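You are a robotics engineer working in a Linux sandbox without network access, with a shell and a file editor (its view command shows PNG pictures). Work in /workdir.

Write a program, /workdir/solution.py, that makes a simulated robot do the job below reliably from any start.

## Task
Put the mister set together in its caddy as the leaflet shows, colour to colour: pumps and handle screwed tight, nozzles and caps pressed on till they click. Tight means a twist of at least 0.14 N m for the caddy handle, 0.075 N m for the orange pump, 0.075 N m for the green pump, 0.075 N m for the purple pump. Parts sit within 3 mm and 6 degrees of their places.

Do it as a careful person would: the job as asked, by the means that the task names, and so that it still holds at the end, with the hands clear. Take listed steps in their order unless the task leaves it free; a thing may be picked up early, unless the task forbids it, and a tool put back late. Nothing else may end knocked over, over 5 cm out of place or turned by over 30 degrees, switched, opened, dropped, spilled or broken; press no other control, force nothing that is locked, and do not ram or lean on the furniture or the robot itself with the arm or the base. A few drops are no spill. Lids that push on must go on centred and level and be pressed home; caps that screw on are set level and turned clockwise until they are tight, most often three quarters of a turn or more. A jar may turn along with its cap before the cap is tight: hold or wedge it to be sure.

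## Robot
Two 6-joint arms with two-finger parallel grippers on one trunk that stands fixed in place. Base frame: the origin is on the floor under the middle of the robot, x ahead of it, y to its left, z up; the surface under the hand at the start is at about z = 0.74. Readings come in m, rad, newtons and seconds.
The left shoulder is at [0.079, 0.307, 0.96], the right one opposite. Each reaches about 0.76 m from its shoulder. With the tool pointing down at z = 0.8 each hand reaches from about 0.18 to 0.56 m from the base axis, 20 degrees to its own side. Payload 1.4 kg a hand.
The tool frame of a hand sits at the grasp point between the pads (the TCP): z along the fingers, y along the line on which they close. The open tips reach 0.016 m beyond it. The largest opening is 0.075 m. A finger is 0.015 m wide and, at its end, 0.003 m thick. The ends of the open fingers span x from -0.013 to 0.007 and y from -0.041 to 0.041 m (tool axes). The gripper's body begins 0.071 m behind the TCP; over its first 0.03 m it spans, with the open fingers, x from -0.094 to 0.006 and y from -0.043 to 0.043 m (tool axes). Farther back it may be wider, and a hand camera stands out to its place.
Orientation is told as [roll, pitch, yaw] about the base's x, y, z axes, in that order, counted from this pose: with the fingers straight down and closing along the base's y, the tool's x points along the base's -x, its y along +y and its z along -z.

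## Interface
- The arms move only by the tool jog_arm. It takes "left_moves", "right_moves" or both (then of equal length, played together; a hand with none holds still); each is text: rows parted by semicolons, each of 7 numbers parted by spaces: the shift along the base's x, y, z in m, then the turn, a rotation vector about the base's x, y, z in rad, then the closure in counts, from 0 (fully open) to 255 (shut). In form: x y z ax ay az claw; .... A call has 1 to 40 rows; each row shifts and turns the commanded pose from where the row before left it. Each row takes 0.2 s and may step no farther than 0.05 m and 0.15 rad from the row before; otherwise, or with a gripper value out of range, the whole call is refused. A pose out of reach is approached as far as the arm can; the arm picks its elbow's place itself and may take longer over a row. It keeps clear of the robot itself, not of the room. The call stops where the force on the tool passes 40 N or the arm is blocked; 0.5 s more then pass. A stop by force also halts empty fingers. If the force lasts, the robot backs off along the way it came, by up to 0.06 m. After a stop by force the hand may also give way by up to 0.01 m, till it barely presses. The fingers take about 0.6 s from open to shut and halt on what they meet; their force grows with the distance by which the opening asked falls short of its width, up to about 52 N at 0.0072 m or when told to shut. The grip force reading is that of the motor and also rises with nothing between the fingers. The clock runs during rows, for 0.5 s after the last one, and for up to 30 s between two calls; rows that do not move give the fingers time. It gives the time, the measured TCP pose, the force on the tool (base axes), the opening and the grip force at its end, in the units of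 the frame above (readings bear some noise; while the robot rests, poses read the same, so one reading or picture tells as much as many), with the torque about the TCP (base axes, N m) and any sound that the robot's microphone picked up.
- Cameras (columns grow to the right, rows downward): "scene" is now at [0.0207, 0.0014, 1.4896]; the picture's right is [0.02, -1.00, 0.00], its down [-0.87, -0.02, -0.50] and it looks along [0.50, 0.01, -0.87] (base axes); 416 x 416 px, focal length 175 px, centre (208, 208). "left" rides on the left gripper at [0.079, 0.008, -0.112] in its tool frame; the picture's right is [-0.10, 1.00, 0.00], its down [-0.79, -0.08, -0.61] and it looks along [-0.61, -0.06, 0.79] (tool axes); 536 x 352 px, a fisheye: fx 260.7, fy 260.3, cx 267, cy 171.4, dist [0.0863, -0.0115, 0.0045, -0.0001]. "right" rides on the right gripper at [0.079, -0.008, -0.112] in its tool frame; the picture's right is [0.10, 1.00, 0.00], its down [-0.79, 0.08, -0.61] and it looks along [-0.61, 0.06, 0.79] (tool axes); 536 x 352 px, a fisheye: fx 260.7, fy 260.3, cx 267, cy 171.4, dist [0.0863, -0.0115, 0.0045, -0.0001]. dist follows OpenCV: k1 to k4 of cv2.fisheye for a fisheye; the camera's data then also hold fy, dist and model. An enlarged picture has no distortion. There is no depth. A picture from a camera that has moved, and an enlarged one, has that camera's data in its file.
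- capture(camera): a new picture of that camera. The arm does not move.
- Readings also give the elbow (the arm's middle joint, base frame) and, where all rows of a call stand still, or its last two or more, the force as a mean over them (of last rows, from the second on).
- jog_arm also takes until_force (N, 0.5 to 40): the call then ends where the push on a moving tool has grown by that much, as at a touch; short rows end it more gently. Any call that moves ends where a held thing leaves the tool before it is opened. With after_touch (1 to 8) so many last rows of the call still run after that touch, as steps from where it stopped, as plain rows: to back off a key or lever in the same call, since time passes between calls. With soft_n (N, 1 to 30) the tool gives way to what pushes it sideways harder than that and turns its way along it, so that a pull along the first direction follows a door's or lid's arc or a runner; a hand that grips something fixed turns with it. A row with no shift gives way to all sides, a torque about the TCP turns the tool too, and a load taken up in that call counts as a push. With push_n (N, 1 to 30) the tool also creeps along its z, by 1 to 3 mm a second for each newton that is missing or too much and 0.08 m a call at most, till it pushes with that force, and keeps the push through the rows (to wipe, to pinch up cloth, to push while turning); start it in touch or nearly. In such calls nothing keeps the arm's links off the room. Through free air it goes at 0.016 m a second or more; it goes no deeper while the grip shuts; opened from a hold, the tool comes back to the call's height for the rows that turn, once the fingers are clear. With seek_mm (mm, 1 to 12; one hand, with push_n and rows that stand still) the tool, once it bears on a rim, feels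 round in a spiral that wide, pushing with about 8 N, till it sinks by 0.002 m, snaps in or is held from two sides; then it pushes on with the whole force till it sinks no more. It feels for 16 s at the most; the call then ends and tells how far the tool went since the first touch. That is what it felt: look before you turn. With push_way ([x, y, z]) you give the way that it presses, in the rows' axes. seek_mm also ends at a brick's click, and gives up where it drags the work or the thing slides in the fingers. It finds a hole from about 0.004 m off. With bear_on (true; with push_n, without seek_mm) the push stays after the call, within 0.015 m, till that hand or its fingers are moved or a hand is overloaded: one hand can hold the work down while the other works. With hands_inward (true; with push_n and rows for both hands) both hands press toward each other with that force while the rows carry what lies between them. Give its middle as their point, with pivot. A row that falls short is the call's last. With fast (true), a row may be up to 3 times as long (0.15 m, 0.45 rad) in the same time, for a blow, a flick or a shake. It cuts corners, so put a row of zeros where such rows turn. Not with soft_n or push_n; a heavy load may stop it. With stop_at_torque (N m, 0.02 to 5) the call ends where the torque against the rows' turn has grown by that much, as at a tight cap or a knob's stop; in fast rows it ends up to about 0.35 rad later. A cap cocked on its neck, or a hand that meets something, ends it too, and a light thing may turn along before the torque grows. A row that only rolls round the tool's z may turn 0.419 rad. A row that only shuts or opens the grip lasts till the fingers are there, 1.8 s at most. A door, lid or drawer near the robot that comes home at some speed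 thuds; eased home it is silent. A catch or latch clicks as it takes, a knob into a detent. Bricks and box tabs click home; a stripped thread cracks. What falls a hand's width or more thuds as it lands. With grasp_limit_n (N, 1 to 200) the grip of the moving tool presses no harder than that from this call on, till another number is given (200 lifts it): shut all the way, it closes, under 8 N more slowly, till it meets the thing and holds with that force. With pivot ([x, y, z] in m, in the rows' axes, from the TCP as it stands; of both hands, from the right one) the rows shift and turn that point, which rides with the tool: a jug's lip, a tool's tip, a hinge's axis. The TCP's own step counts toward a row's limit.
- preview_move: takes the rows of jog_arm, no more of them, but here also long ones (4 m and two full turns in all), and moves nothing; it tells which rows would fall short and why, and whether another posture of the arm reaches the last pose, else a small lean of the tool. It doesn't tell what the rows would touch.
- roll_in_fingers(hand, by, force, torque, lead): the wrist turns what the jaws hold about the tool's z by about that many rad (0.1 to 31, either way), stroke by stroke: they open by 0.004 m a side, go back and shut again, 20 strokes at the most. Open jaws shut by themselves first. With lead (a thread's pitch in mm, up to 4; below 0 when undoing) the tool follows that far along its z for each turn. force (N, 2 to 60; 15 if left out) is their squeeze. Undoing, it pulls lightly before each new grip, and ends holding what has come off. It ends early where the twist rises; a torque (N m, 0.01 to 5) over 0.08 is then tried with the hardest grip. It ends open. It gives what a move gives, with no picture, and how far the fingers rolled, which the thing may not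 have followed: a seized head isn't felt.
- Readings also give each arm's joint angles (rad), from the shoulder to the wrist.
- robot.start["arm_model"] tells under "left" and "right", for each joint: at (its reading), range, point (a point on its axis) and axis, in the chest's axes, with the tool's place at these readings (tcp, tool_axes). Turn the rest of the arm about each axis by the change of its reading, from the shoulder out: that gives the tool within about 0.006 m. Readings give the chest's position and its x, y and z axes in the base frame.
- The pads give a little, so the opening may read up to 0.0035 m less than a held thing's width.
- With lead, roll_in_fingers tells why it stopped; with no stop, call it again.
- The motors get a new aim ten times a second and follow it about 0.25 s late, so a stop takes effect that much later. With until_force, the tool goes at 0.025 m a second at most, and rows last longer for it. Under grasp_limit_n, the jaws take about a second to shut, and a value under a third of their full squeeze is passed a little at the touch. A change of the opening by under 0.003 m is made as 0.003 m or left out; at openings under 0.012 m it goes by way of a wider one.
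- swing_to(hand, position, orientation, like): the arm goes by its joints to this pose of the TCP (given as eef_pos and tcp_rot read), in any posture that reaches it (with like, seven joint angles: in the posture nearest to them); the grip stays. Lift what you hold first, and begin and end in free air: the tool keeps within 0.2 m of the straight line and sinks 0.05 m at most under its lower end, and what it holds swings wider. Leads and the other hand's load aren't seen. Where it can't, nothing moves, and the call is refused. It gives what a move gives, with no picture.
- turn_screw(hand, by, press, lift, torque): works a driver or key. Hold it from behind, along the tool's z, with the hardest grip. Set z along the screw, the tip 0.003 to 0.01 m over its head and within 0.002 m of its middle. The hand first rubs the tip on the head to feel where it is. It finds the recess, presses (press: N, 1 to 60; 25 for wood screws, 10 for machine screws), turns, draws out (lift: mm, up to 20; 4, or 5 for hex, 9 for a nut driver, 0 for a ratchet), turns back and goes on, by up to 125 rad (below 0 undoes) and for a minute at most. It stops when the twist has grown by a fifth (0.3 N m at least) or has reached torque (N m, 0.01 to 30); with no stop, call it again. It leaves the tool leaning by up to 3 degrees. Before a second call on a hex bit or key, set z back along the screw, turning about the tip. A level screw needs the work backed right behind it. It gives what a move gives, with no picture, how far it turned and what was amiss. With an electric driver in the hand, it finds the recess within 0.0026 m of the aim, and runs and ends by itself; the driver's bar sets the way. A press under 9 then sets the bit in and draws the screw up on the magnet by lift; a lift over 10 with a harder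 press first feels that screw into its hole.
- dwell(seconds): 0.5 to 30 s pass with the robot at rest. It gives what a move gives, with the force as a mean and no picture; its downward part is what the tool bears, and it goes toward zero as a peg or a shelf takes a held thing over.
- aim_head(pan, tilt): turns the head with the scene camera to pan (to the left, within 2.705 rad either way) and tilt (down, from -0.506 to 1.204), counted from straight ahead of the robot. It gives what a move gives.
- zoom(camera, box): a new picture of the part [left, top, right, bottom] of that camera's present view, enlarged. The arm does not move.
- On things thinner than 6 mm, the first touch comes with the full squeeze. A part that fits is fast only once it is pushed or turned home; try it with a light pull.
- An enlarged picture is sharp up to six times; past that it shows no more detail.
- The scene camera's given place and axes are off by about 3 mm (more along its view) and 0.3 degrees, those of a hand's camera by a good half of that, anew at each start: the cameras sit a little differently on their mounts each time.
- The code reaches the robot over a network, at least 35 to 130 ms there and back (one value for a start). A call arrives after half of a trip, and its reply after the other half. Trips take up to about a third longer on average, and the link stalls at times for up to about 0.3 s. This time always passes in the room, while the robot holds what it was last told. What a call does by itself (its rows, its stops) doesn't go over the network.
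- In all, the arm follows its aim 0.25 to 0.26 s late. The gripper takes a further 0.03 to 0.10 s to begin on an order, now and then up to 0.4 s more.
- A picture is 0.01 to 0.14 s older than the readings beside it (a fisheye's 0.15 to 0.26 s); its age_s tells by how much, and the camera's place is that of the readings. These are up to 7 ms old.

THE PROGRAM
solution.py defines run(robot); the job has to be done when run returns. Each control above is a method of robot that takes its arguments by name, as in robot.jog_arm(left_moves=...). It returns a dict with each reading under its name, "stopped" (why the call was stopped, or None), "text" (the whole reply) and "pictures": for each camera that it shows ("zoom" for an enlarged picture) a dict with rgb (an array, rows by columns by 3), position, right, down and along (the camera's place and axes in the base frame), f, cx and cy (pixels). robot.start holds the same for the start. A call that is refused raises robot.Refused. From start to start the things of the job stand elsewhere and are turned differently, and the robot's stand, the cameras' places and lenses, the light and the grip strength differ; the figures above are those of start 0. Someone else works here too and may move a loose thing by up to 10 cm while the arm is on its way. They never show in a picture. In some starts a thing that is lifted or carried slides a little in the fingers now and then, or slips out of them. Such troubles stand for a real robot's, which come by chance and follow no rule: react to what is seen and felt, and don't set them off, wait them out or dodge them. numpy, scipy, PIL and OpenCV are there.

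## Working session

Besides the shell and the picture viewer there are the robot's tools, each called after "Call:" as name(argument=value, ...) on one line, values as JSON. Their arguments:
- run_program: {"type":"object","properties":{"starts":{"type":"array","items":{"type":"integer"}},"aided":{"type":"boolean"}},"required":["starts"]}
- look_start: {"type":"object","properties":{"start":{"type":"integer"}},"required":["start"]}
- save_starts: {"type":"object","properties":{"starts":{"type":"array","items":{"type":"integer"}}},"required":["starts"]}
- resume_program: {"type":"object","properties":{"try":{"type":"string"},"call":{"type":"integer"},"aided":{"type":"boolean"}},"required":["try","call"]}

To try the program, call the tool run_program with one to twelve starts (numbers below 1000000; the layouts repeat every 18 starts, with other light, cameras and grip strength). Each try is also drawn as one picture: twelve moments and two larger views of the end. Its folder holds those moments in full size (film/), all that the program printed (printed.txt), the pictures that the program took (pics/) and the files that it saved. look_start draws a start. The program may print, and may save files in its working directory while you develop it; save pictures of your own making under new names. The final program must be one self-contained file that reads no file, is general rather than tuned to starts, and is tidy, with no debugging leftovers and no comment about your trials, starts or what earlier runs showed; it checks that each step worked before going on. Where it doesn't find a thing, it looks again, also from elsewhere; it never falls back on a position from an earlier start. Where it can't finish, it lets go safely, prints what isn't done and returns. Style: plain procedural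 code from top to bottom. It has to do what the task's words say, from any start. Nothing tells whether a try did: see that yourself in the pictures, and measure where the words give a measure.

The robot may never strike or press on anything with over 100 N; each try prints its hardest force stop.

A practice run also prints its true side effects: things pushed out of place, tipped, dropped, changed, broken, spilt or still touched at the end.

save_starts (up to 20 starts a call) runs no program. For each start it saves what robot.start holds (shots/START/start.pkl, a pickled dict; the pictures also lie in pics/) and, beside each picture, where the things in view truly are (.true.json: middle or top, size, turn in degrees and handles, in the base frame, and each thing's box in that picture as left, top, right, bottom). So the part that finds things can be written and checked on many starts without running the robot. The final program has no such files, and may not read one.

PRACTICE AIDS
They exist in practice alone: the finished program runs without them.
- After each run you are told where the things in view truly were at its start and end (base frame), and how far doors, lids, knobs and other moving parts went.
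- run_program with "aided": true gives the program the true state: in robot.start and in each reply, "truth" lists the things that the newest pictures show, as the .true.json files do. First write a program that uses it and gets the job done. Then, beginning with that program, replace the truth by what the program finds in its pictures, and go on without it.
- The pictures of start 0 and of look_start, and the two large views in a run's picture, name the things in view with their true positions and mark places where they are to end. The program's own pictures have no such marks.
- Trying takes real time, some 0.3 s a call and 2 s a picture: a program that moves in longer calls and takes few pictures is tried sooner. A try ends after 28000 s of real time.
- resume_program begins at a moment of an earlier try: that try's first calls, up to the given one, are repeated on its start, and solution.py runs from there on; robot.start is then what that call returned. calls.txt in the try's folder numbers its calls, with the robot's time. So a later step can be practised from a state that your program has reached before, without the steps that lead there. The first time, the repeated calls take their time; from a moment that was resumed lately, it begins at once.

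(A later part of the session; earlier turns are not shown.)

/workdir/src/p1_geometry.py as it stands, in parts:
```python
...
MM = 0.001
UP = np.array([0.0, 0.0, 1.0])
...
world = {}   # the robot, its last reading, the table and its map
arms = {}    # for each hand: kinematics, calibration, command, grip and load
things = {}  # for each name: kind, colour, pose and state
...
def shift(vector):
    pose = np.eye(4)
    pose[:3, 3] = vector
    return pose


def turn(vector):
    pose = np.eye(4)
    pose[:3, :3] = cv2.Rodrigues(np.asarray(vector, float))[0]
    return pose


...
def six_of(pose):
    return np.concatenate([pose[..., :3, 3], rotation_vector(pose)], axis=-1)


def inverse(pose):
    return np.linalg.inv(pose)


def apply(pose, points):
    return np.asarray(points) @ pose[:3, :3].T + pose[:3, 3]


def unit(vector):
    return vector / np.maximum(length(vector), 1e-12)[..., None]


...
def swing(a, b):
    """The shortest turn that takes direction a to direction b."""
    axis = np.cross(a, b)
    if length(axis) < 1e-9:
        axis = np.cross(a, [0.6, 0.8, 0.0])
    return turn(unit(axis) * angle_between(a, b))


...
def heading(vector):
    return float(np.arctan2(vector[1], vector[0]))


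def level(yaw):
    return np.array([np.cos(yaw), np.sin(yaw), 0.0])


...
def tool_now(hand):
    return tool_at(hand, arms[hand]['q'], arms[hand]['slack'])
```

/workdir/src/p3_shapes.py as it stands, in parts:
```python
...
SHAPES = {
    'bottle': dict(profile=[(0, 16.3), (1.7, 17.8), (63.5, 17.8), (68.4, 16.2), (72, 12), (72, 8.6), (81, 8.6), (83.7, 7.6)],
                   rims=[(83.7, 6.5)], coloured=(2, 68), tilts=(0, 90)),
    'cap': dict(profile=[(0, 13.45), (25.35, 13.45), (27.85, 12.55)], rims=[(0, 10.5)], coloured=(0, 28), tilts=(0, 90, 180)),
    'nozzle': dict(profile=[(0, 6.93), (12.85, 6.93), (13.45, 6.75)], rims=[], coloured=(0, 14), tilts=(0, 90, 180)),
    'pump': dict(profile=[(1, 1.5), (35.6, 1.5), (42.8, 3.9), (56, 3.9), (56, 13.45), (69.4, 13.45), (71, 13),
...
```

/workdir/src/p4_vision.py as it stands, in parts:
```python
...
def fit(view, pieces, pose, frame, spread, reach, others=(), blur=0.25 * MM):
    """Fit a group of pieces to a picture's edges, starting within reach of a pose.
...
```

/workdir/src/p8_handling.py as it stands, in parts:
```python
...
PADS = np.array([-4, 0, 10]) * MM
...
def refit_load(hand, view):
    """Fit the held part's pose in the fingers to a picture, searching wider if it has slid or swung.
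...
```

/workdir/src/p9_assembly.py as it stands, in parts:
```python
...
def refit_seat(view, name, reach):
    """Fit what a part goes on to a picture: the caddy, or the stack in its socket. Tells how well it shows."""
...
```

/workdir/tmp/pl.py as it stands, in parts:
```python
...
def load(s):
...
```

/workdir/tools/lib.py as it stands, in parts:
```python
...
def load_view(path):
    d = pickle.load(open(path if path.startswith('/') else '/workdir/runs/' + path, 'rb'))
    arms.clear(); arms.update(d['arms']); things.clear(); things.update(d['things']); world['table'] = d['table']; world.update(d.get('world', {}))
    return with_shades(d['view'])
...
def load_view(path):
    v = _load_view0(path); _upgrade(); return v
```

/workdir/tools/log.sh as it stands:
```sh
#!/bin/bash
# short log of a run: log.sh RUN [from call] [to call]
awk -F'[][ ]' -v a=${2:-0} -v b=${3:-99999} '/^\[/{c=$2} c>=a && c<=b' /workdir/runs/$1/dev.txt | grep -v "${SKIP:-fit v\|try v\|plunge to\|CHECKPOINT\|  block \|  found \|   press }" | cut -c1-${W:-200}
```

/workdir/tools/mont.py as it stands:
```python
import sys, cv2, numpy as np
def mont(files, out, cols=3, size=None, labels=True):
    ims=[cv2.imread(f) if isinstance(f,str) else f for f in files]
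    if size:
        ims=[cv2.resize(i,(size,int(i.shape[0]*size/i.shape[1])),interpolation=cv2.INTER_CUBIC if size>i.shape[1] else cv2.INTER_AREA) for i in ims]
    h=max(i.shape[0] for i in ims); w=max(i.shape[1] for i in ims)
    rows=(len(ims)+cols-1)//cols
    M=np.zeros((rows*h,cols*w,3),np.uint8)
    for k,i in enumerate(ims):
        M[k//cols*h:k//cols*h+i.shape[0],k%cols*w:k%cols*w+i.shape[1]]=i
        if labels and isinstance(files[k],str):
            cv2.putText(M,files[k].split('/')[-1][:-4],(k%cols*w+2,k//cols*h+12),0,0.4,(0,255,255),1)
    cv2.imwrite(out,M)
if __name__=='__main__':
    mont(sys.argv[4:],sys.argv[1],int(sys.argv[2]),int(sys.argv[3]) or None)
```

```bash
cd /workdir && cat > tmp/c5.py <<'E'
import sys,re; sys.path.insert(0,'/workdir/tools')
from lib import *
TN={'funnel':'refill funnel','handle':'caddy handle','caddy':'bamboo caddy'}
kind=sys.argv[1]
for run in sorted(glob.glob('/workdir/runs/04[3-9]_start*')):
    L=open(run+'/dev.txt').read().split('\n')
    for i,l in enumerate(L):
        m=re.search(r'attempt (\w* ?%s) 0 '%kind,l)
        if not m: continue
        name=m.group(1)
        v=next(re.search(r'fit v(\d+)',x).group(1) for x in L[i:] if 'fit v' in x)
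        n=0
        for x in L[i:]:
            if 'DONE' in x or 'TROUBLE' in x: break
            n+= 'attempt' in x
        d=pickle.load(open('%s/v/%03d.pkl'%(run,int(v)),'rb')); view=load_view('%s/v/%03d.pkl'%(run,int(v)))
        hand=view['camera']; world['reading']={}
        try:
            refit_load(hand,view); refit_seat(view,name,4*MM)
        except Trouble as e: print(e); continue
        T=d['truth']; tb=np.array(T[TN.get(name,name)]['centre']); tc=np.array(T['bamboo caddy']['centre'])
        ray=unit(things[name]['pose'][:3,3]-view['eye']); a=unit(ray*[1,1,0]); B=np.array([a,np.cross(UP,a),UP])
        H={'bottle':42,'funnel':20.5,'handle':72,'pump':43.5,'nozzle':7,'cap':14.5}[kind]
        eb=B@(tb-apply(things[name]['pose'],UP*H*MM))*1000; ec=B@(tc-apply(things['caddy']['pose'],UP*20.3*MM))*1000
        h=arms[hand]['hold']
        print(run[-7:],name[:6].ljust(6),hand[0],'n%2d'%n,'dep %2.0f'%-np.degrees(np.arcsin(ray[2])),'true-belief part',eb.round(1),'caddy',ec.round(1),'rel',(eb-ec).round(1),'tilt',T[TN.get(name,name)]['tilt'],'%.1f'%np.degrees(things[name]['pose'][:3,2]@a))
E
OMP_NUM_THREADS=1 python3 tmp/c5.py bottle
```

```text
start60 purple l n 5 dep 30 true-belief part [-0.5  0.8 -0.2] caddy [-0.1 -0.  -1.1] rel [-0.4  0.8  0.9] tilt 0 0.4
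start60 green  l n 1 dep 31 true-belief part [-0.7  0.4 -0.7] caddy [-0.2 -0.5 -0.9] rel [-0.5  0.9  0.2] tilt 1 1.4
start60 orange l n 1 dep 25 true-belief part [ 0.9 -0.2 -0.4] caddy [ 0.2 -0.7 -0.3] rel [ 0.8  0.5 -0.1] tilt 2 1.2
start62 green  l n 1 dep 41 true-belief part [ 0.3 -1.  -0.9] caddy [-0.3 -0.4 -1.5] rel [ 0.6 -0.6  0.6] tilt 0 1.3
start62 purple r n 1 dep 32 true-belief part [-0.3 -1.  -0.8] caddy [ 0.1 -0.4 -1.5] rel [-0.4 -0.6  0.7] tilt 1 1.7
start62 orange l n 1 dep 48 true-belief part [-0.3  0.3 -0.2] caddy [-0.4 -0.1 -1. ] rel [0.1 0.3 0.8] tilt 0 0.5
start63 green  l n 1 dep 48 true-belief part [-1.   0.4 -1. ] caddy [-1.4 -0.7 -1.2] rel [0.4 1.1 0.2] tilt 0 0.7
start63 purple l n 1 dep 40 true-belief part [-1.6 -1.7 -1.3] caddy [-0.9 -2.1 -0.9] rel [-0.7  0.4 -0.4] tilt 0 0.9
start63 orange l n 1 dep 57 true-belief part [-1.9 -0.3 -2.6] caddy [-2.1 -1.2 -0.7] rel [ 0.3  0.9 -1.9] tilt 0 -3.5
start64 purple l n 4 dep 64 true-belief part [ 1.8 -0.6  0.9] caddy [-0.2 -1.2 -1. ] rel [2.  0.6 1.9] tilt 0 4.2
start64 green  l n 1 dep 40 true-belief part [ 1.5 -0.2 -0.6] caddy [ 1.4 -1.1 -1.5] rel [0.1 0.9 0.9] tilt 1 1.4
start64 orange l n 1 dep 64 true-belief part [ 0.8 -0.4 -1.9] caddy [ 0.2 -0.8 -1.6] rel [ 0.7  0.4 -0.3] tilt 0 0.3
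start67 green  l n 1 dep 49 true-belief part [-0.4  0.  -1.2] caddy [-0.4 -0.4 -1.6] rel [-0.   0.4  0.4] tilt 0 0.4
start67 orange l n 2 dep 65 true-belief part [ 0.7 -0.  -0.2] caddy [-0.7 -0.3 -1.5] rel [1.3 0.3 1.3] tilt 0 2.9
start67 purple l n 1 dep 64 true-belief part [-0.6 -0.6 -0.7] caddy [-1.1  0.  -1.4] rel [ 0.4 -0.6  0.8] tilt 1 0.4
start68 purple l n 1 dep 48 true-belief part [ 2.3 -0.3 -2. ] caddy [ 1.1 -0.4 -2.4] rel [1.1 0.1 0.3] tilt 0 0.3
start68 green  l n 1 dep 42 true-belief part [ 2.3 -1.  -1.4] caddy [ 1.8 -1.  -2.2] rel [0.5 0.  0.7] tilt 1 0.9
start68 orange l n 1 dep 56 true-belief part [ 2.  -0.3 -1.3] caddy [ 1.3 -0.8 -2.3] rel [0.6 0.5 1.1] tilt 0 -0.0
start69 purple l n 1 dep 31 true-belief part [ 0.4 -0.8 -1.1] caddy [ 0.3 -0.8 -1.1] rel [0.1 0.1 0.1] tilt 0 1.2
start69 orange l n13 dep 31 true-belief part [ 0.7 -1.7 -1.1] caddy [ 0.6 -1.6 -0.9] rel [ 0.1 -0.1 -0.2] tilt 0 1.1
start69 orange l n 1 dep 29 true-belief part [ 0.2 -0.9 -0.6] caddy [ 0.3 -0.8 -1. ] rel [-0.1 -0.1  0.4] tilt 1 0.7
start69 green  l n 1 dep 41 true-belief part [ 1.1 -1.8 -0.4] caddy [ 0.4 -2.2 -1.2] rel [0.7 0.4 0.8] tilt 0 0.2
start77 orange r n 9 dep 31 true-belief part [-2.3  0.7 -1.2] caddy [-2.4  0.7 -1.8] rel [0.1 0.  0.6] tilt 1 1.1
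start77 green  r n 1 dep 41 true-belief part [-1.3  0.2 -0.9] caddy [-2.4  0.1 -1.7] rel [1.1 0.1 0.9] tilt 1 0.9
start77 purple l n 7 dep 32 true-belief part [-1.1 -1.9 -1.2] caddy [-0.9 -2.3 -1.8] rel [-0.2  0.4  0.6] tilt 0 1.1
```

```bash
cd /workdir && d=runs/043_start77/v; python3 tools/mont.py tmp/m.png 3 440 $d/030.jpg $d/032.jpg $d/033.jpg; grep -n "fit v29\|fit v28" runs/043_start77/dev.txt
```

```text
105:[137 219s]   fit v28 s caddy 0.99 n150 [-0.3 -0.7  0. ] [ 0.   0.  -0.1]
107:[137 219s]   fit v28 s rack 0.99 n124 [-0.6  0.1  0. ] [ 0.   0.  -0.3]
109:[137 219s]   fit v28 s leaflet 0.90 n62 [ 0.  0. -0.] [ 0. -0.  0.]
111:[137 219s]   fit v28 s bottle 0.91 n66 [-0.   0.1  0. ] [ 0.   0.1 -0. ]
112:[137 219s]   fit v28 s bottle 0.92 n66 [-0.1 -0.1  0. ] [-0.   0.1  0. ]
113:[137 219s]   fit v28 s bottle 0.96 n57 [ 0.   0.1 -0. ] [ 0.   0.1 -0. ]
114:[137 219s]   fit v28 s pump 0.98 n56 [ 0.1  0.1 -0. ] [ 0.  2. -1.]
115:[137 219s]   fit v28 s pump 0.98 n61 [-0.1  0.   0. ] [ 0.   0.6 -0.3]
116:[137 219s]   fit v28 s pump 0.97 n58 [ 0.1 -0.1  0.1] [-0.   0.1 -0.2]
117:[137 219s]   fit v28 s nozzle 0.00 n14 [-0.  0.  0.] [-0. -0. -0.]
118:[137 219s]   fit v28 s nozzle 1.00 n16 [ 0.1 -0.  -0. ] [ 0.  0. -0.]
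119:[137 219s]   fit v28 s cap 1.00 n22 [-0.  -0.1 -0. ] [-0.  0.  0.]
120:[137 219s]   fit v28 s cap 1.00 n24 [ 0.  0. -0.] [ 0.  0. -0.]
121:[137 219s]   fit v28 s cap 1.00 n24 [ 0.  0. -0.] [ 0.  0. -0.]
122:[137 219s]   fit v28 s handle 1.00 n77 [ 0.1 -0.1  0. ] [-0.   0.1 -0. ]
125:[141 231s]   fit v29 r bottle 0.87 n159 [1.9 0.1 0.6] [ 0.  -0.1  0. ]
```

View /workdir/tmp/m.png

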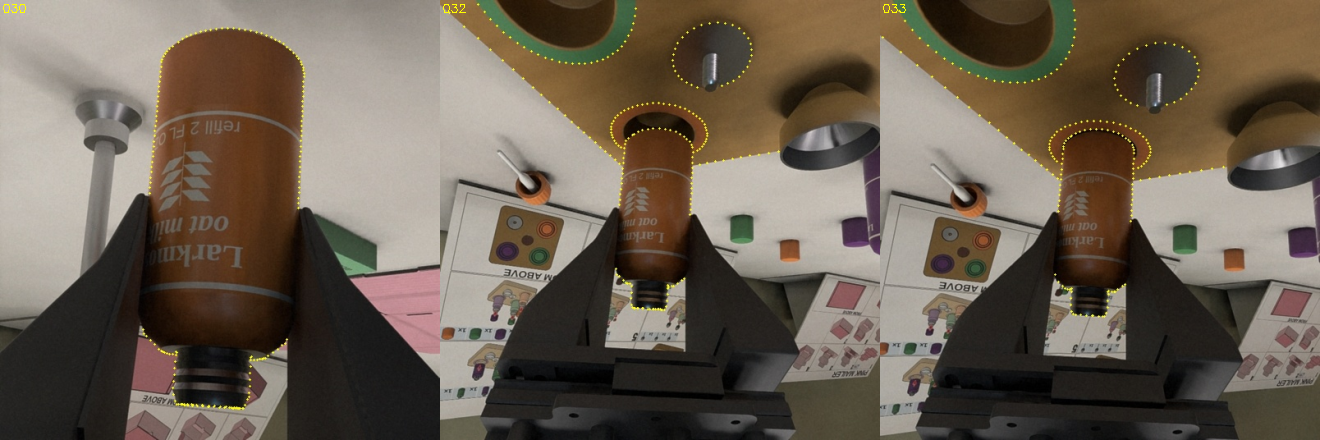

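```bash
cd /workdir && for k in funnel handle pump; do OMP_NUM_THREADS=1 python3 tmp/c5.py $k | sed 's/true-belief part.*rel/rel/'; done
```

```text
start60 funnel r n 1 dep 40 rel [0.7 0.2 0.9] tilt 1 0.5
start62 funnel r n 1 dep 30 rel [ 0.5 -0.6  0.8] tilt 1 0.3
start63 funnel r n 1 dep 51 rel [-0.6  0.4 -0.1] tilt 6 3.2
start64 funnel r n 1 dep 50 rel [-0.2  0.2  1.2] tilt 3 0.9
start67 funnel r n 1 dep 41 rel [-0.7 -0.4 -0. ] tilt 1 0.3
start68 funnel r n 1 dep 37 rel [ 0.4 -0.7  0.6] tilt 1 0.3
start69 funnel r n 1 dep 29 rel [ 1.2 -0.1  0.6] tilt 0 0.5
start77 funnel r n 1 dep 47 rel [0.7 0.4 0.7] tilt 2 -0.4
start60 handle r n 2 dep 82 rel [ 1.5 -0.4  1.1] tilt 1 2.5
start63 handle l n 1 dep 58 rel [-1.8  0.   0.5] tilt 1 0.7
start77 handle r n 1 dep 57 rel [-2.  -0.6 -0.1] tilt 1 0.7
start60 purple r n 1 dep 32 rel [2.2 0.2 0.8] tilt 2 0.8
start60 green  r n 1 dep 29 rel [2.1 0.7 1.1] tilt 2 0.5
start60 orange r n 1 dep 89 rel [-0.5  1.4  8.6] tilt 3 1.2
start60 orange r n 1 dep 78 rel [ 2.3  0.8 11. ] tilt 11 -0.5
start60 orange r n 1 dep 20 rel [ 0.8 -0.9  1.8] tilt 1 0.1
start62 green  l n 1 dep 20 rel [1.1 0.1 1.7] tilt 0 0.7
start62 purple r n 1 dep 18 rel [ 0.3 -0.8  2.2] tilt 1 -0.0
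start62 orange l n 1 dep 64 rel [ 2.4  0.2 -0.2] tilt 0 -0.0
start63 green  r n 1 dep 20 rel [2.6 0.1 1.6] tilt 1 0.5
start63 purple l n 1 dep 79 rel [ 0.1 -0.  -0.4] tilt 1 0.1
start63 orange r n 1 dep 11 rel [1.6 0.3 1.5] tilt 1 0.7
start64 purple l n 1 dep 73 rel [0.  0.6 0.4] tilt 0 -0.1
start64 orange l n 1 dep 87 rel [-1.4 -1.3  9.3] tilt 5 -5.0
start64 orange l n 1 dep 83 rel [ 3.2 -0.8  9.2] tilt 6 1.6
start64 orange l n 1 dep 75 rel [-6.5  1.4  9. ] tilt 8 -15.6
start67 green  r n 1 dep 78 rel [1.  0.4 1.8] tilt 1 0.9
start67 purple r n 1 dep 65 rel [1.1 1.1 0.2] tilt 1 0.5
start68 purple r n 1 dep 19 rel [ 0.6 -0.7  1.3] tilt 1 0.1
start68 orange r n 1 dep 28 rel [2.1 0.3 1.9] tilt 2 2.2
start68 green  l n 2 dep 79 rel [-4.2  0.2  7.7] tilt 5 -8.6
start68 green  l n 1 dep 79 rel [-6.   0.2  9.8] tilt 4 -11.2
start68 green  l n 1 dep 80 rel [-6.1  1.4 10.6] tilt 6 0.8
start68 green  l n 1 dep 70 rel [-0.4  0.2  2.7] tilt 1 1.0
start69 purple r n 1 dep 19 rel [ 1.3 -0.   1.4] tilt 0 0.2
start69 orange l n 1 dep 28 rel [ 1.7 -0.5  2.1] tilt 2 0.8
start69 green  l n 1 dep 20 rel [2.1 0.2 3.3] tilt 0 0.6
start77 orange r n 1 dep 12 rel [2.7 1.5 2.6] tilt 2 -0.0
start77 green  r n 1 dep 10 rel [0.9 0.1 2.3] tilt 1 0.6
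start77 purple r n 1 dep 12 rel [ 0.6 -0.1  2.5] tilt 1 -0.1
```

```bash
cd /workdir && n=$(grep -m1 "TROUBLE the seat of" runs/043_start68/dev.txt | sed 's/^\[\([0-9]*\).*/\1/'); SKIP="CHECKP\|  block\|  found\|fit v[0-9]* s " W=150 tools/log.sh 043_start68 $((n-28)) $((n+3)) | sed 's/ [0-9]*s\]/]/'; for s in 60 64; do n=$(grep -m1 "TROUBLE the seat of" runs/043_start$s/dev.txt | sed 's/^\[\([0-9]*\).*/\1/'); SKIP="CHECKP\|  block\|  found\|fit v[0-9]* s " W=150 tools/log.sh 043_start$s $((n-12)) $((n)) | sed 's/ [0-9]*s\]/]/'; done
```

```text
[500]   fit v83 r pump 0.92 n150 [-0.3 -0.2 -0.5] [ 0.  -2.8  0.2]
[500]  put: cost 15.3 [ 518.06 -133.99  755.36] [-0.98  0.2   0.  ]
[503]   fit v84 r pump 0.83 n149 [-0.1 -0.   0.1] [ 0.  -0.1 -0. ]
[510]   fit v85 r pump 0.82 n145 [-0.5  0.1  0.6] [-0.  -1.4 -0.6]
[510]  plan green pump left lean 40 span 27 roll 0.00 open 47 grasp 2.1 total 4.9
[515]   fit v86 l pump 0.95 n98 [ 1.7 -1.2 -1.3] [0.  1.6 0.4]
[516]    reach miss [-2.61 -2.02  0.18]
[517]    reach miss [-1.11 -2.47  0.36]
[521]   fit v87 l pump 0.74 n111 [0.3 0.1 0.2] [ 0.  -1.  -0.4]
[521]  put: cost 2.9 seat [-0.  0.  1.]
[524]   fit v88 l caddy 0.99 n118 [ 1.4 -1.1 -1. ] [-0.  -0.  -0.1]
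[525]   fit v89 l pump 0.67 n75 [ 0.4 -0.3 -2.8] [ 0.3 -2.7 -0. ]
[525]   fit v89 l pump 0.65 n73 [ 0.  -0.7 -9.6] [ 0.2 -4.6  0. ]
[525]   fit v89 l pump 0.68 n74 [-0.9 -0.8 -1.1] [ 0.2 -4.7  0. ]
[525]   fit v89 l pump 0.64 n80 [ 1.5 -0.8 -8.6] [-0.5 -5.2 -0.1]
[525]   fit v89 l pump 0.66 n72 [ 0.7 -0.8 -0.6] [0.5 2.7 0.1]
[525]   fit v89 l pump 0.65 n78 [-0.6 -0.3 -1.6] [ 0.7 -9.9  0.2]
[525]   fit v89 l pump 0.77 n77 [-3.5 -0.7  0.1] [ 0.7 -4.3 -0.1]
[525]   fit v89 l bottle 0.00 n14 [ 0. -0.  0.] [ 0.  0. -0.]
[525] TROUBLE the seat of the green pump is not where it was ['attempt', 'put_in', 'put_in', 'set_on_seat', 'check_both']
[528]   fit v90 l pump 0.62 n108 [0.3 0.2 0.2] [ 1.1 -1.8  0.1]
[528]   fit v90 l pump 0.81 n114 [-0.2 -0.1 -1.5] [ 0.1  0.7 -0.1]
[529]   fit v92 r pump 0.94 n101 [ 1.1  0.9 -0.4] [0.  1.8 0.2]
[530]    reach miss [-1.9  -0.85 -1.36]
[531]    reach miss [ 0.55 -0.79  0.71]
[535]   fit v93 r pump 0.59 n112 [-1.4 -0.3 -0.1] [-0.1 -2.8  0.1]
[535]   fit v93 r pump 0.44 n109 [2.7 0.1 0. ] [-0.  -7.7 -0. ]
[535]   fit v93 r pump 0.41 n114 [-0.2  1.2  3.2] [ 0.1 -5.2 -0.2]
[535]   fit v93 r pump 0.57 n118 [ 2.  -0.3  1.1] [ 0.5 -3.4 -2. ]
[535]   fit v93 r pump 0.37 n108 [0.6 0.1 3.1] [-0.1  0.4  0.8]
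[535]   fit v93 r pump 0.53 n125 [-0.2  0.8  1.1] [ 0.2 -0.9  0.2]
[535]   fit v93 r pump 0.56 n107 [2.2 0.2 6.2] [0.  3.6 0. ]
[535]   fit v93 r pump 0.52 n136 [ 1.4 -0.1  2.6] [ 0.8 -4.4 -1.5]
[535]   fit v93 r pump 0.38 n148 [ 0.6 -3.8  5.1] [ 0.5 -2.6 -1.9]
[535]   fit v93 r pump 0.54 n118 [ 0.2 -1.3  2.9] [ 0.2 -1.3  0.4]
[535]   fit v93 r pump 0.51 n108 [1.4 0.4 4.6] [0.1 0.9 0. ]
[535]   fit v93 r pump 0.46 n165 [ 0.2 -3.1 -3.9] [ 0.9  3.1 -0.9]
[535]   fit v93 r pump 0.35 n173 [ 1.4 -3.9  3.6] [ 0.6 -0.9 -1. ]
[535]   fit v93 r pump 0.37 n147 [-1.5 -0.6 -2.4] [0.2 0.6 0.2]
[535]   fit v93 r pump 0.28 n147 [1.5 0.3 4.8] [-0.4  1.1 -0.5]
[535]   fit v93 r pump 0.44 n154 [ 0.  -0.4  2.2] [ 1.3 -4.7 -0.4]
[535]   fit v93 r pump 0.44 n191 [-0.7  3.   4.3] [0.2 1.5 0. ]
[535]   fit v93 r pump 0.36 n153 [-0.2  0.8 -4.7] [-0.7 12.5 -0.2]
[535]   fit v93 r pump 0.31 n141 [1.  0.5 4.5] [-0.8  6.4 -0.3]
[535]  put: cost 3.7 seat [-0. -0.  1.]
[538]   fit v94 r caddy 0.91 n57 [-1.1  0.2  0. ] [ 0.   0.  -0.1]
[539]   fit v95 r pump 0.68 n70 [ 0.2  0.5 -4. ] [ 0.6 -0.6 -0. ]
[539]   fit v95 r pump 0.62 n73 [ -0.5   0.7 -11.3] [ 0.3 -2.6  0. ]
[539]   fit v95 r pump 0.55 n71 [-1.1  0.8 -2.8] [ 0.5 -2.9  0. ]
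[539]   fit v95 r pump 0.55 n73 [-1.7  0.7 -7.4] [-0.2  1.2 -0. ]
[539]   fit v95 r pump 0.61 n72 [-0.7  1.2 -6.9] [0.6 4.6 0.1]
[539]   fit v95 r pump 0.66 n72 [ -0.6   0.7 -10.4] [  0.5 -13.5  -0. ]
[539]   fit v95 r pump 0.77 n69 [-3.3  0.6 -1.2] [ -1.2 -11.2   0.1]
[539]   fit v95 r pump 0.38 n93 [  1.7   0.7 -14.4] [ 0.2 -6.4  0.1]
[539]   fit v95 r pump 0.48 n96 [ -1.    1.8 -14.5] [-0.2  4.7 -0.2]
[539]   fit v95 r pump 0.55 n75 [ -1.4   0.1 -10.3] [-0.9  0.5  0.5]
[539]   fit v95 r pump 0.66 n77 [ -1.9   1.7 -11.7] [ 0.5 -0.4 -0.1]
[539]   fit v95 r pump 0.39 n106 [  2.3   0.5 -13.5] [-0.2 -7.8 -0.2]
[539]   fit v95 r pump 0.45 n104 [ 3.5  1.  -1.4] [0.4 1.9 0.3]
[539]   fit v95 r pump 0.48 n96 [ 3.8  2.  -4.1] [ 0.1 -8.4 -0.1]
[539]   fit v95 r pump 0.39 n95 [ 1.2 -0.9 -1.1] [-0.1 -1.7 -0. ]
[539]   fit v95 r pump 0.36 n129 [ 4.6  0.2 -0.4] [-0.3 -6.6 -0.8]
[539]   fit v95 r pump 0.38 n124 [-0.2  0.5 -2.9] [-0.1 -5.4 -0.5]
[539]   fit v95 r pump 0.31 n121 [  1.   -1.3 -10.7] [ 0.   6.3 -0.1]
[539]   fit v95 r pump 0.33 n116 [ 0.5 -1.2 -5.2] [-0.   0.1 -0.4]
[539]   fit v95 r bottle 0.00 n17 [0. 0. 0.] [-0. -0. -0.]
[539] TROUBLE the seat of the orange pump is not where it was ['attempt', 'put_in', 'put_in', 'set_on_seat', 'check_both']
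[415]   fit v74 l pump 0.90 n96 [ 2.1  0.4 -0.9] [-0.   0.9 -0.2]
[416]    reach miss [0.49 1.93 0.03]
[417]    reach miss [0.47 1.25 0.49]
[421]   fit v75 l pump 0.81 n114 [-0.1 -0.1  0.3] [0.2 0.3 0.6]
[421]  put: cost 2.7 seat [0. 0. 1.]
[424]   fit v76 l caddy 1.00 n184 [ 0.8 -0.4 -0.9] [-0. -0. -0.]
[425]   fit v77 l pump 0.64 n75 [ 0.8 -0.1 -0.8] [-0.6 -3.2  0.1]
[425]   fit v77 l pump 0.64 n73 [ 0.9 -0.6 -8.5] [-0.6 -6.2 -0.1]
[425]   fit v77 l pump 0.63 n75 [-0.3 -0.6  0. ] [-0.7 -6.3 -0.1]
[425]   fit v77 l pump 0.73 n73 [ 1.  -0.5 -8.6] [-0.2  1.9 -0. ]
[425]   fit v77 l pump 0.67 n73 [ 1.6 -0.6 -0.3] [-0.6  4.9 -0.1]
[425]   fit v77 l pump 0.73 n73 [ 0.3 -0.5 -6.8] [ -0.7 -15.2   0.1]
[425]   fit v77 l pump 0.78 n78 [-3.1 -0.4  0.7] [-0.  -6.6 -0.4]
[425]   fit v77 l bottle 0.00 n10 [-0. -0.  0.] [ 0.  0. -0.]
[425] TROUBLE the seat of the orange pump is not where it was ['attempt', 'put_in', 'put_in', 'set_on_seat', 'check_both']
```

```bash
cd /workdir && python3 tools/mont.py tmp/m.png 3 440 runs/043_start68/v/087.jpg runs/043_start68/v/089.jpg runs/043_start60/v/093.jpg runs/043_start60/v/095.jpg runs/043_start64/v/075.jpg runs/043_start64/v/077.jpg
```

```text
(no output)
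```

View /workdir/tmp/m.png

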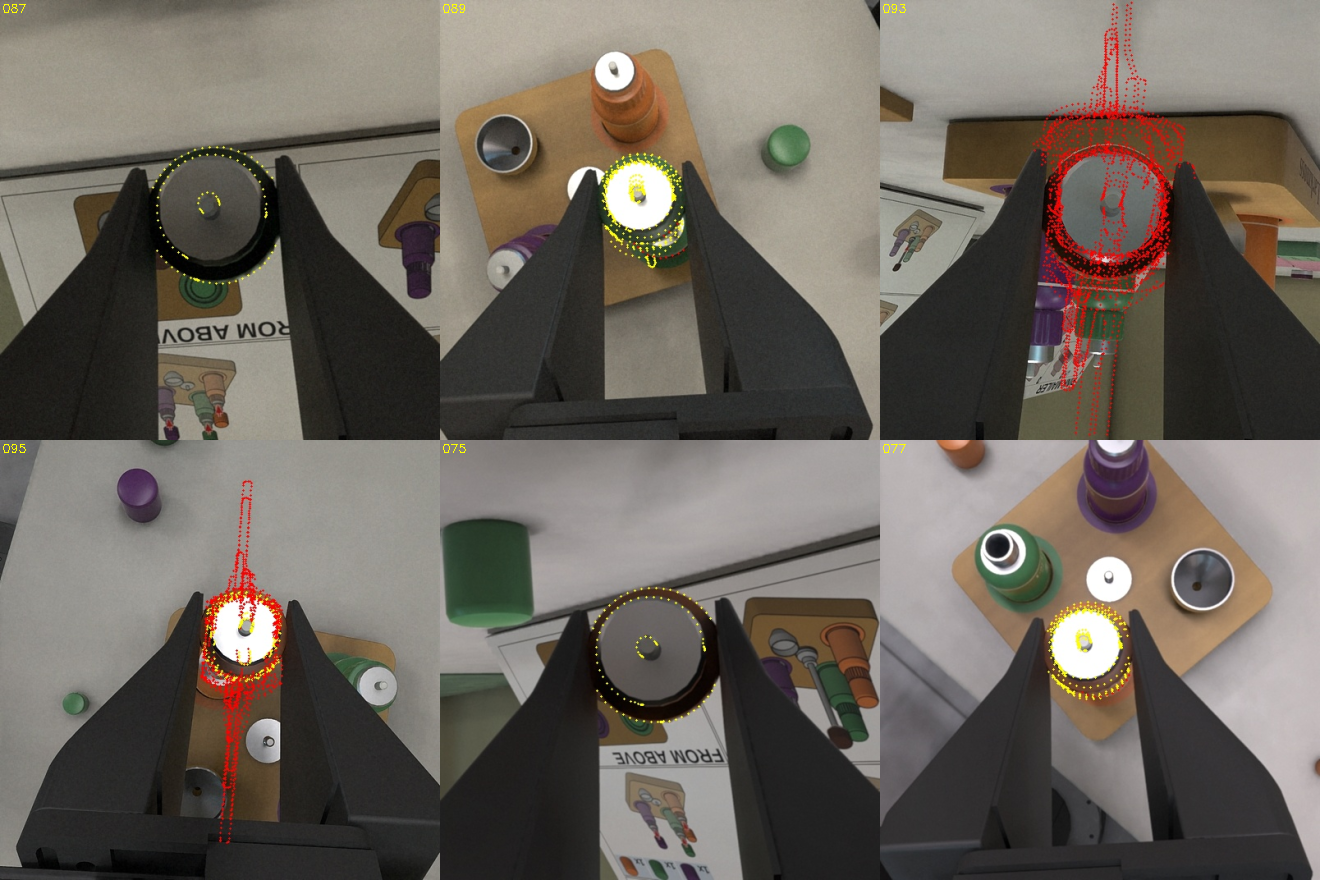

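```bash
cd /workdir && cat > tmp/c6.py <<'E'
import sys,re,copy; sys.path.insert(0,'/workdir/tools')
from lib import *
V=[]
for run in sorted(glob.glob('/workdir/runs/043_start*')):
    L=open(run+'/dev.txt').read().split('\n')
    for i,l in enumerate(L):
        if 'reach miss' in l and 'fit v' in L[i+1] and ' bottle ' in L[i+1]:
            V.append('%s/v/%03d.pkl'%(run,int(re.search(r'fit v(\d+)',L[i+1]).group(1))))
P0=SHAPES['bottle']['profile'].copy(); R0=SHAPES['bottle']['rims'].copy()
def trial(title,P,R):
    SHAPES['bottle']['profile']=np.array(P)*MM; SHAPES['bottle']['rims']=np.array(R).reshape(-1,2)*MM
    out=[]
    for p in V:
        view=load_view(p); hand=view['camera']; arm=arms[hand]; th=things[arm['load']]; tool=tool_now(hand); p0=pose=th['pose']
        frame = shift(apply(tool, PADS)) @ swing(level(heading(tool[:, 1])), tool[:3, 1]) @ turn(UP * (heading(tool[:, 1]) - np.pi / 2))
        for k in range(3): pose,share,_=fit(view,[('bottle',np.eye(4))],pose,frame,[0.7*MM,MM,1.5*MM,.015,.025,.015],3*MM)
        d=six_of(inverse(frame)@pose@inverse(p0)@frame); out.append([np.degrees(np.arctan2(-arm['hold'][0,2],-arm['hold'][2,2])),d[0]*1000,d[2]*1000,np.degrees(d[4]),share])
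    out=np.array(out); print(title,'mean',out.mean(0)[1:],'sd',out.std(0)[1:]); return out
o=trial('now',P0/MM,R0/MM); print(o[np.argsort(o[:,0])][:,[0,3]].T.round(1))
P=P0/MM
for t,f in (('top+.5',lambda P,R:(P[-1].__iadd__([.5,0]),R[0].__iadd__([.5,0]))),('top-.5',lambda P,R:(P[-1].__iadd__([-.5,0]),R[0].__iadd__([-.5,0]))),
            ('foot sharp',lambda P,R:(P[0].__iadd__([0,.7]),P[1].__iadd__([-.7,0]))),('shoulder+.7',lambda P,R:P[2:5].__iadd__([.7,0]))):
    P,R=P0/MM,R0/MM; f(P,R); o=trial(t,P,R)
E
OMP_NUM_THREADS=1 python3 tmp/c6.py; n=$(grep -m1 "TROUBLE" runs/043_start67/dev.txt | sed 's/^\[\([0-9]*\).*/\1/'); SKIP="CHECKP\|  block\|fit v[0-9]* s " W=150 tools/log.sh 043_start67 $((n-12)) $((n+20)) | sed 's/ [0-9]*s\]/]/'; for s in 64 63 68; do grep -B4 "TROUBLE.*is not where it [ws]" runs/043_start$s/dev.txt | grep -v seat | head -5 | cut -c1-150; done
```

```text
now mean [0.44 0.01 0.27 0.88] sd [0.61 0.52 0.85 0.12]
[[-0.6 -0.5 -0.3 -0.1 10.  10.1 20.1 20.2 20.5 20.7 29.9 30.  30.3 30.3 30.8 30.8 39.8 40.1 40.1 40.1 40.1 40.5 50.1 50.4]
 [-0.3 -0.3 -0.3 -0.5 -0.2  2.9 -0.1 -0.2 -0.1 -0.3  0.1 -0.   0.5 -0.2 -0.4  0.   1.6  1.2  1.2  1.2  0.9  0.9 -1.  -0.4]]
top+.5 mean [ 0.59 -0.3  -0.06  0.86] sd [0.79 0.5  1.08 0.12]
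top-.5 mean [0.17 0.43 0.35 0.79] sd [0.45 0.55 0.98 0.1 ]
foot sharp mean [ 0.76  0.03 -0.01  0.84] sd [0.7  0.48 0.84 0.12]
shoulder+.7 mean [ 0.2  -0.01 -0.53  0.77] sd [0.53 0.53 1.07 0.09]
[339]   fit v60 l bottle 0.96 n72 [-1.2  0.8 -0. ] [-0.1 -0.1 -0. ]
[339]   fit v60 l pump 0.96 n94 [ 0.1 -0.   0.8] [ 0.  -0.7  0. ]
[339]   fit v60 l pump 0.96 n94 [ 0.  -0.   0.1] [ 0.  -0.8  0. ]
[339]   inspect green pump off [ 0.07 -0.04  0.81] tilt 0.8 share 0.96
[342]   fit v61 l caddy 1.00 n143 [-0.3 -0.6  0.2] [-0.  -0.  -0.2]
[342] DONE green pump (array([ 48., -26.,  50.]), 0, [0.421, 0.117, 0.76], -164.0) cpu 42
[347]    try v62 orange pump 0.92
[347]   found orange pump 0.92 [ 558.54 -208.08  756.6 ] [ 0.99 -0.12 -0.02]
[347]  plan orange pump right lean -130 span 27 roll 0.00 open 37 grasp 8.5 total 25.9
[351]   fit v63 r pump 0.00 n1 [0. 0. 0.] [ 0. -0.  0.]
[351] TROUBLE the orange pump is not where it was ['attempt', 'put_in', 'put_in', 'pick', 'grasp', 'hover_at', 'refit_resting']
[363]    try v64 orange pump 0.97
[363]   found orange pump 0.97 [ 559.98 -211.88  755.89] [ 0.99 -0.11 -0.02]
[367]    try v65 purple pump 0.91
[367]   found purple pump 0.91 [ 422.94 -116.8   751.32] [ 0.4  -0.91  0.06]
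[367]  plan purple pump right lean 70 span 27 roll 0.00 open 47 grasp 2.4 total 9.8
[371]   fit v66 r pump 0.90 n127 [ 1.3  0.3 -0.2] [-0.  -0.2  0.5]
[391 710s]    try v70 green pump 0.86
[391 710s]   found green pump 0.86 [ 652.3  -166.37  749.78] [-1.    0.05  0.08]
[391 710s]  plan green pump right lean 60 span 3 roll 0.00 open 13 grasp 14.2 total 30.2
[395 724s]   fit v71 r pump 0.61 n21 [-1.2 -0.1  0.5] [ 0.  1. -0.]
[395 724s] TROUBLE the green pump is not where it was ['attempt', 'put_in', 'put_in', 'pick', 'grasp', 'hover_at', 'refit_resting']
[643 1202s] DONE green nozzle (array([46., 31., 92.]), 0, [0.479, 0.083, 0.76], -100.0) cpu 57
[643 1202s] CHECKPOINT purple_nozzle_643 call 643
[643 1202s]  plan purple nozzle left lean -30 span 14 roll 0.00 open 34 grasp 0.8 total 2.0
[647 1208s]   fit v104 l nozzle 0.00 n81 [-0.  0.  0.] [-0. -0. -0.]
[647 1208s] TROUBLE the purple nozzle is not where it was ['attempt', 'put_in', 'put_in', 'pick', 'grasp', 'hover_at', 'refit_resting']
[346 630s]   inspect purple pump off [0.02 0.07 0.14] tilt 0.3 share 0.96
[349 633s]   fit v62 l caddy 1.00 n93 [0.  0.6 0.6] [-0.   0.  -0.1]
[349 633s] DONE purple pump (array([45., 34., 50.]), 0, [0.47, 0.062, 0.76], -8.0) cpu 46
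[349 633s] CHECKPOINT green_pump_349 call 349
[354 646s] TROUBLE the green pump is not where it seemed to be ['attempt', 'put_in', 'put_in', 'pick', 'grasp', 'hover_at', 'look_closely']
```

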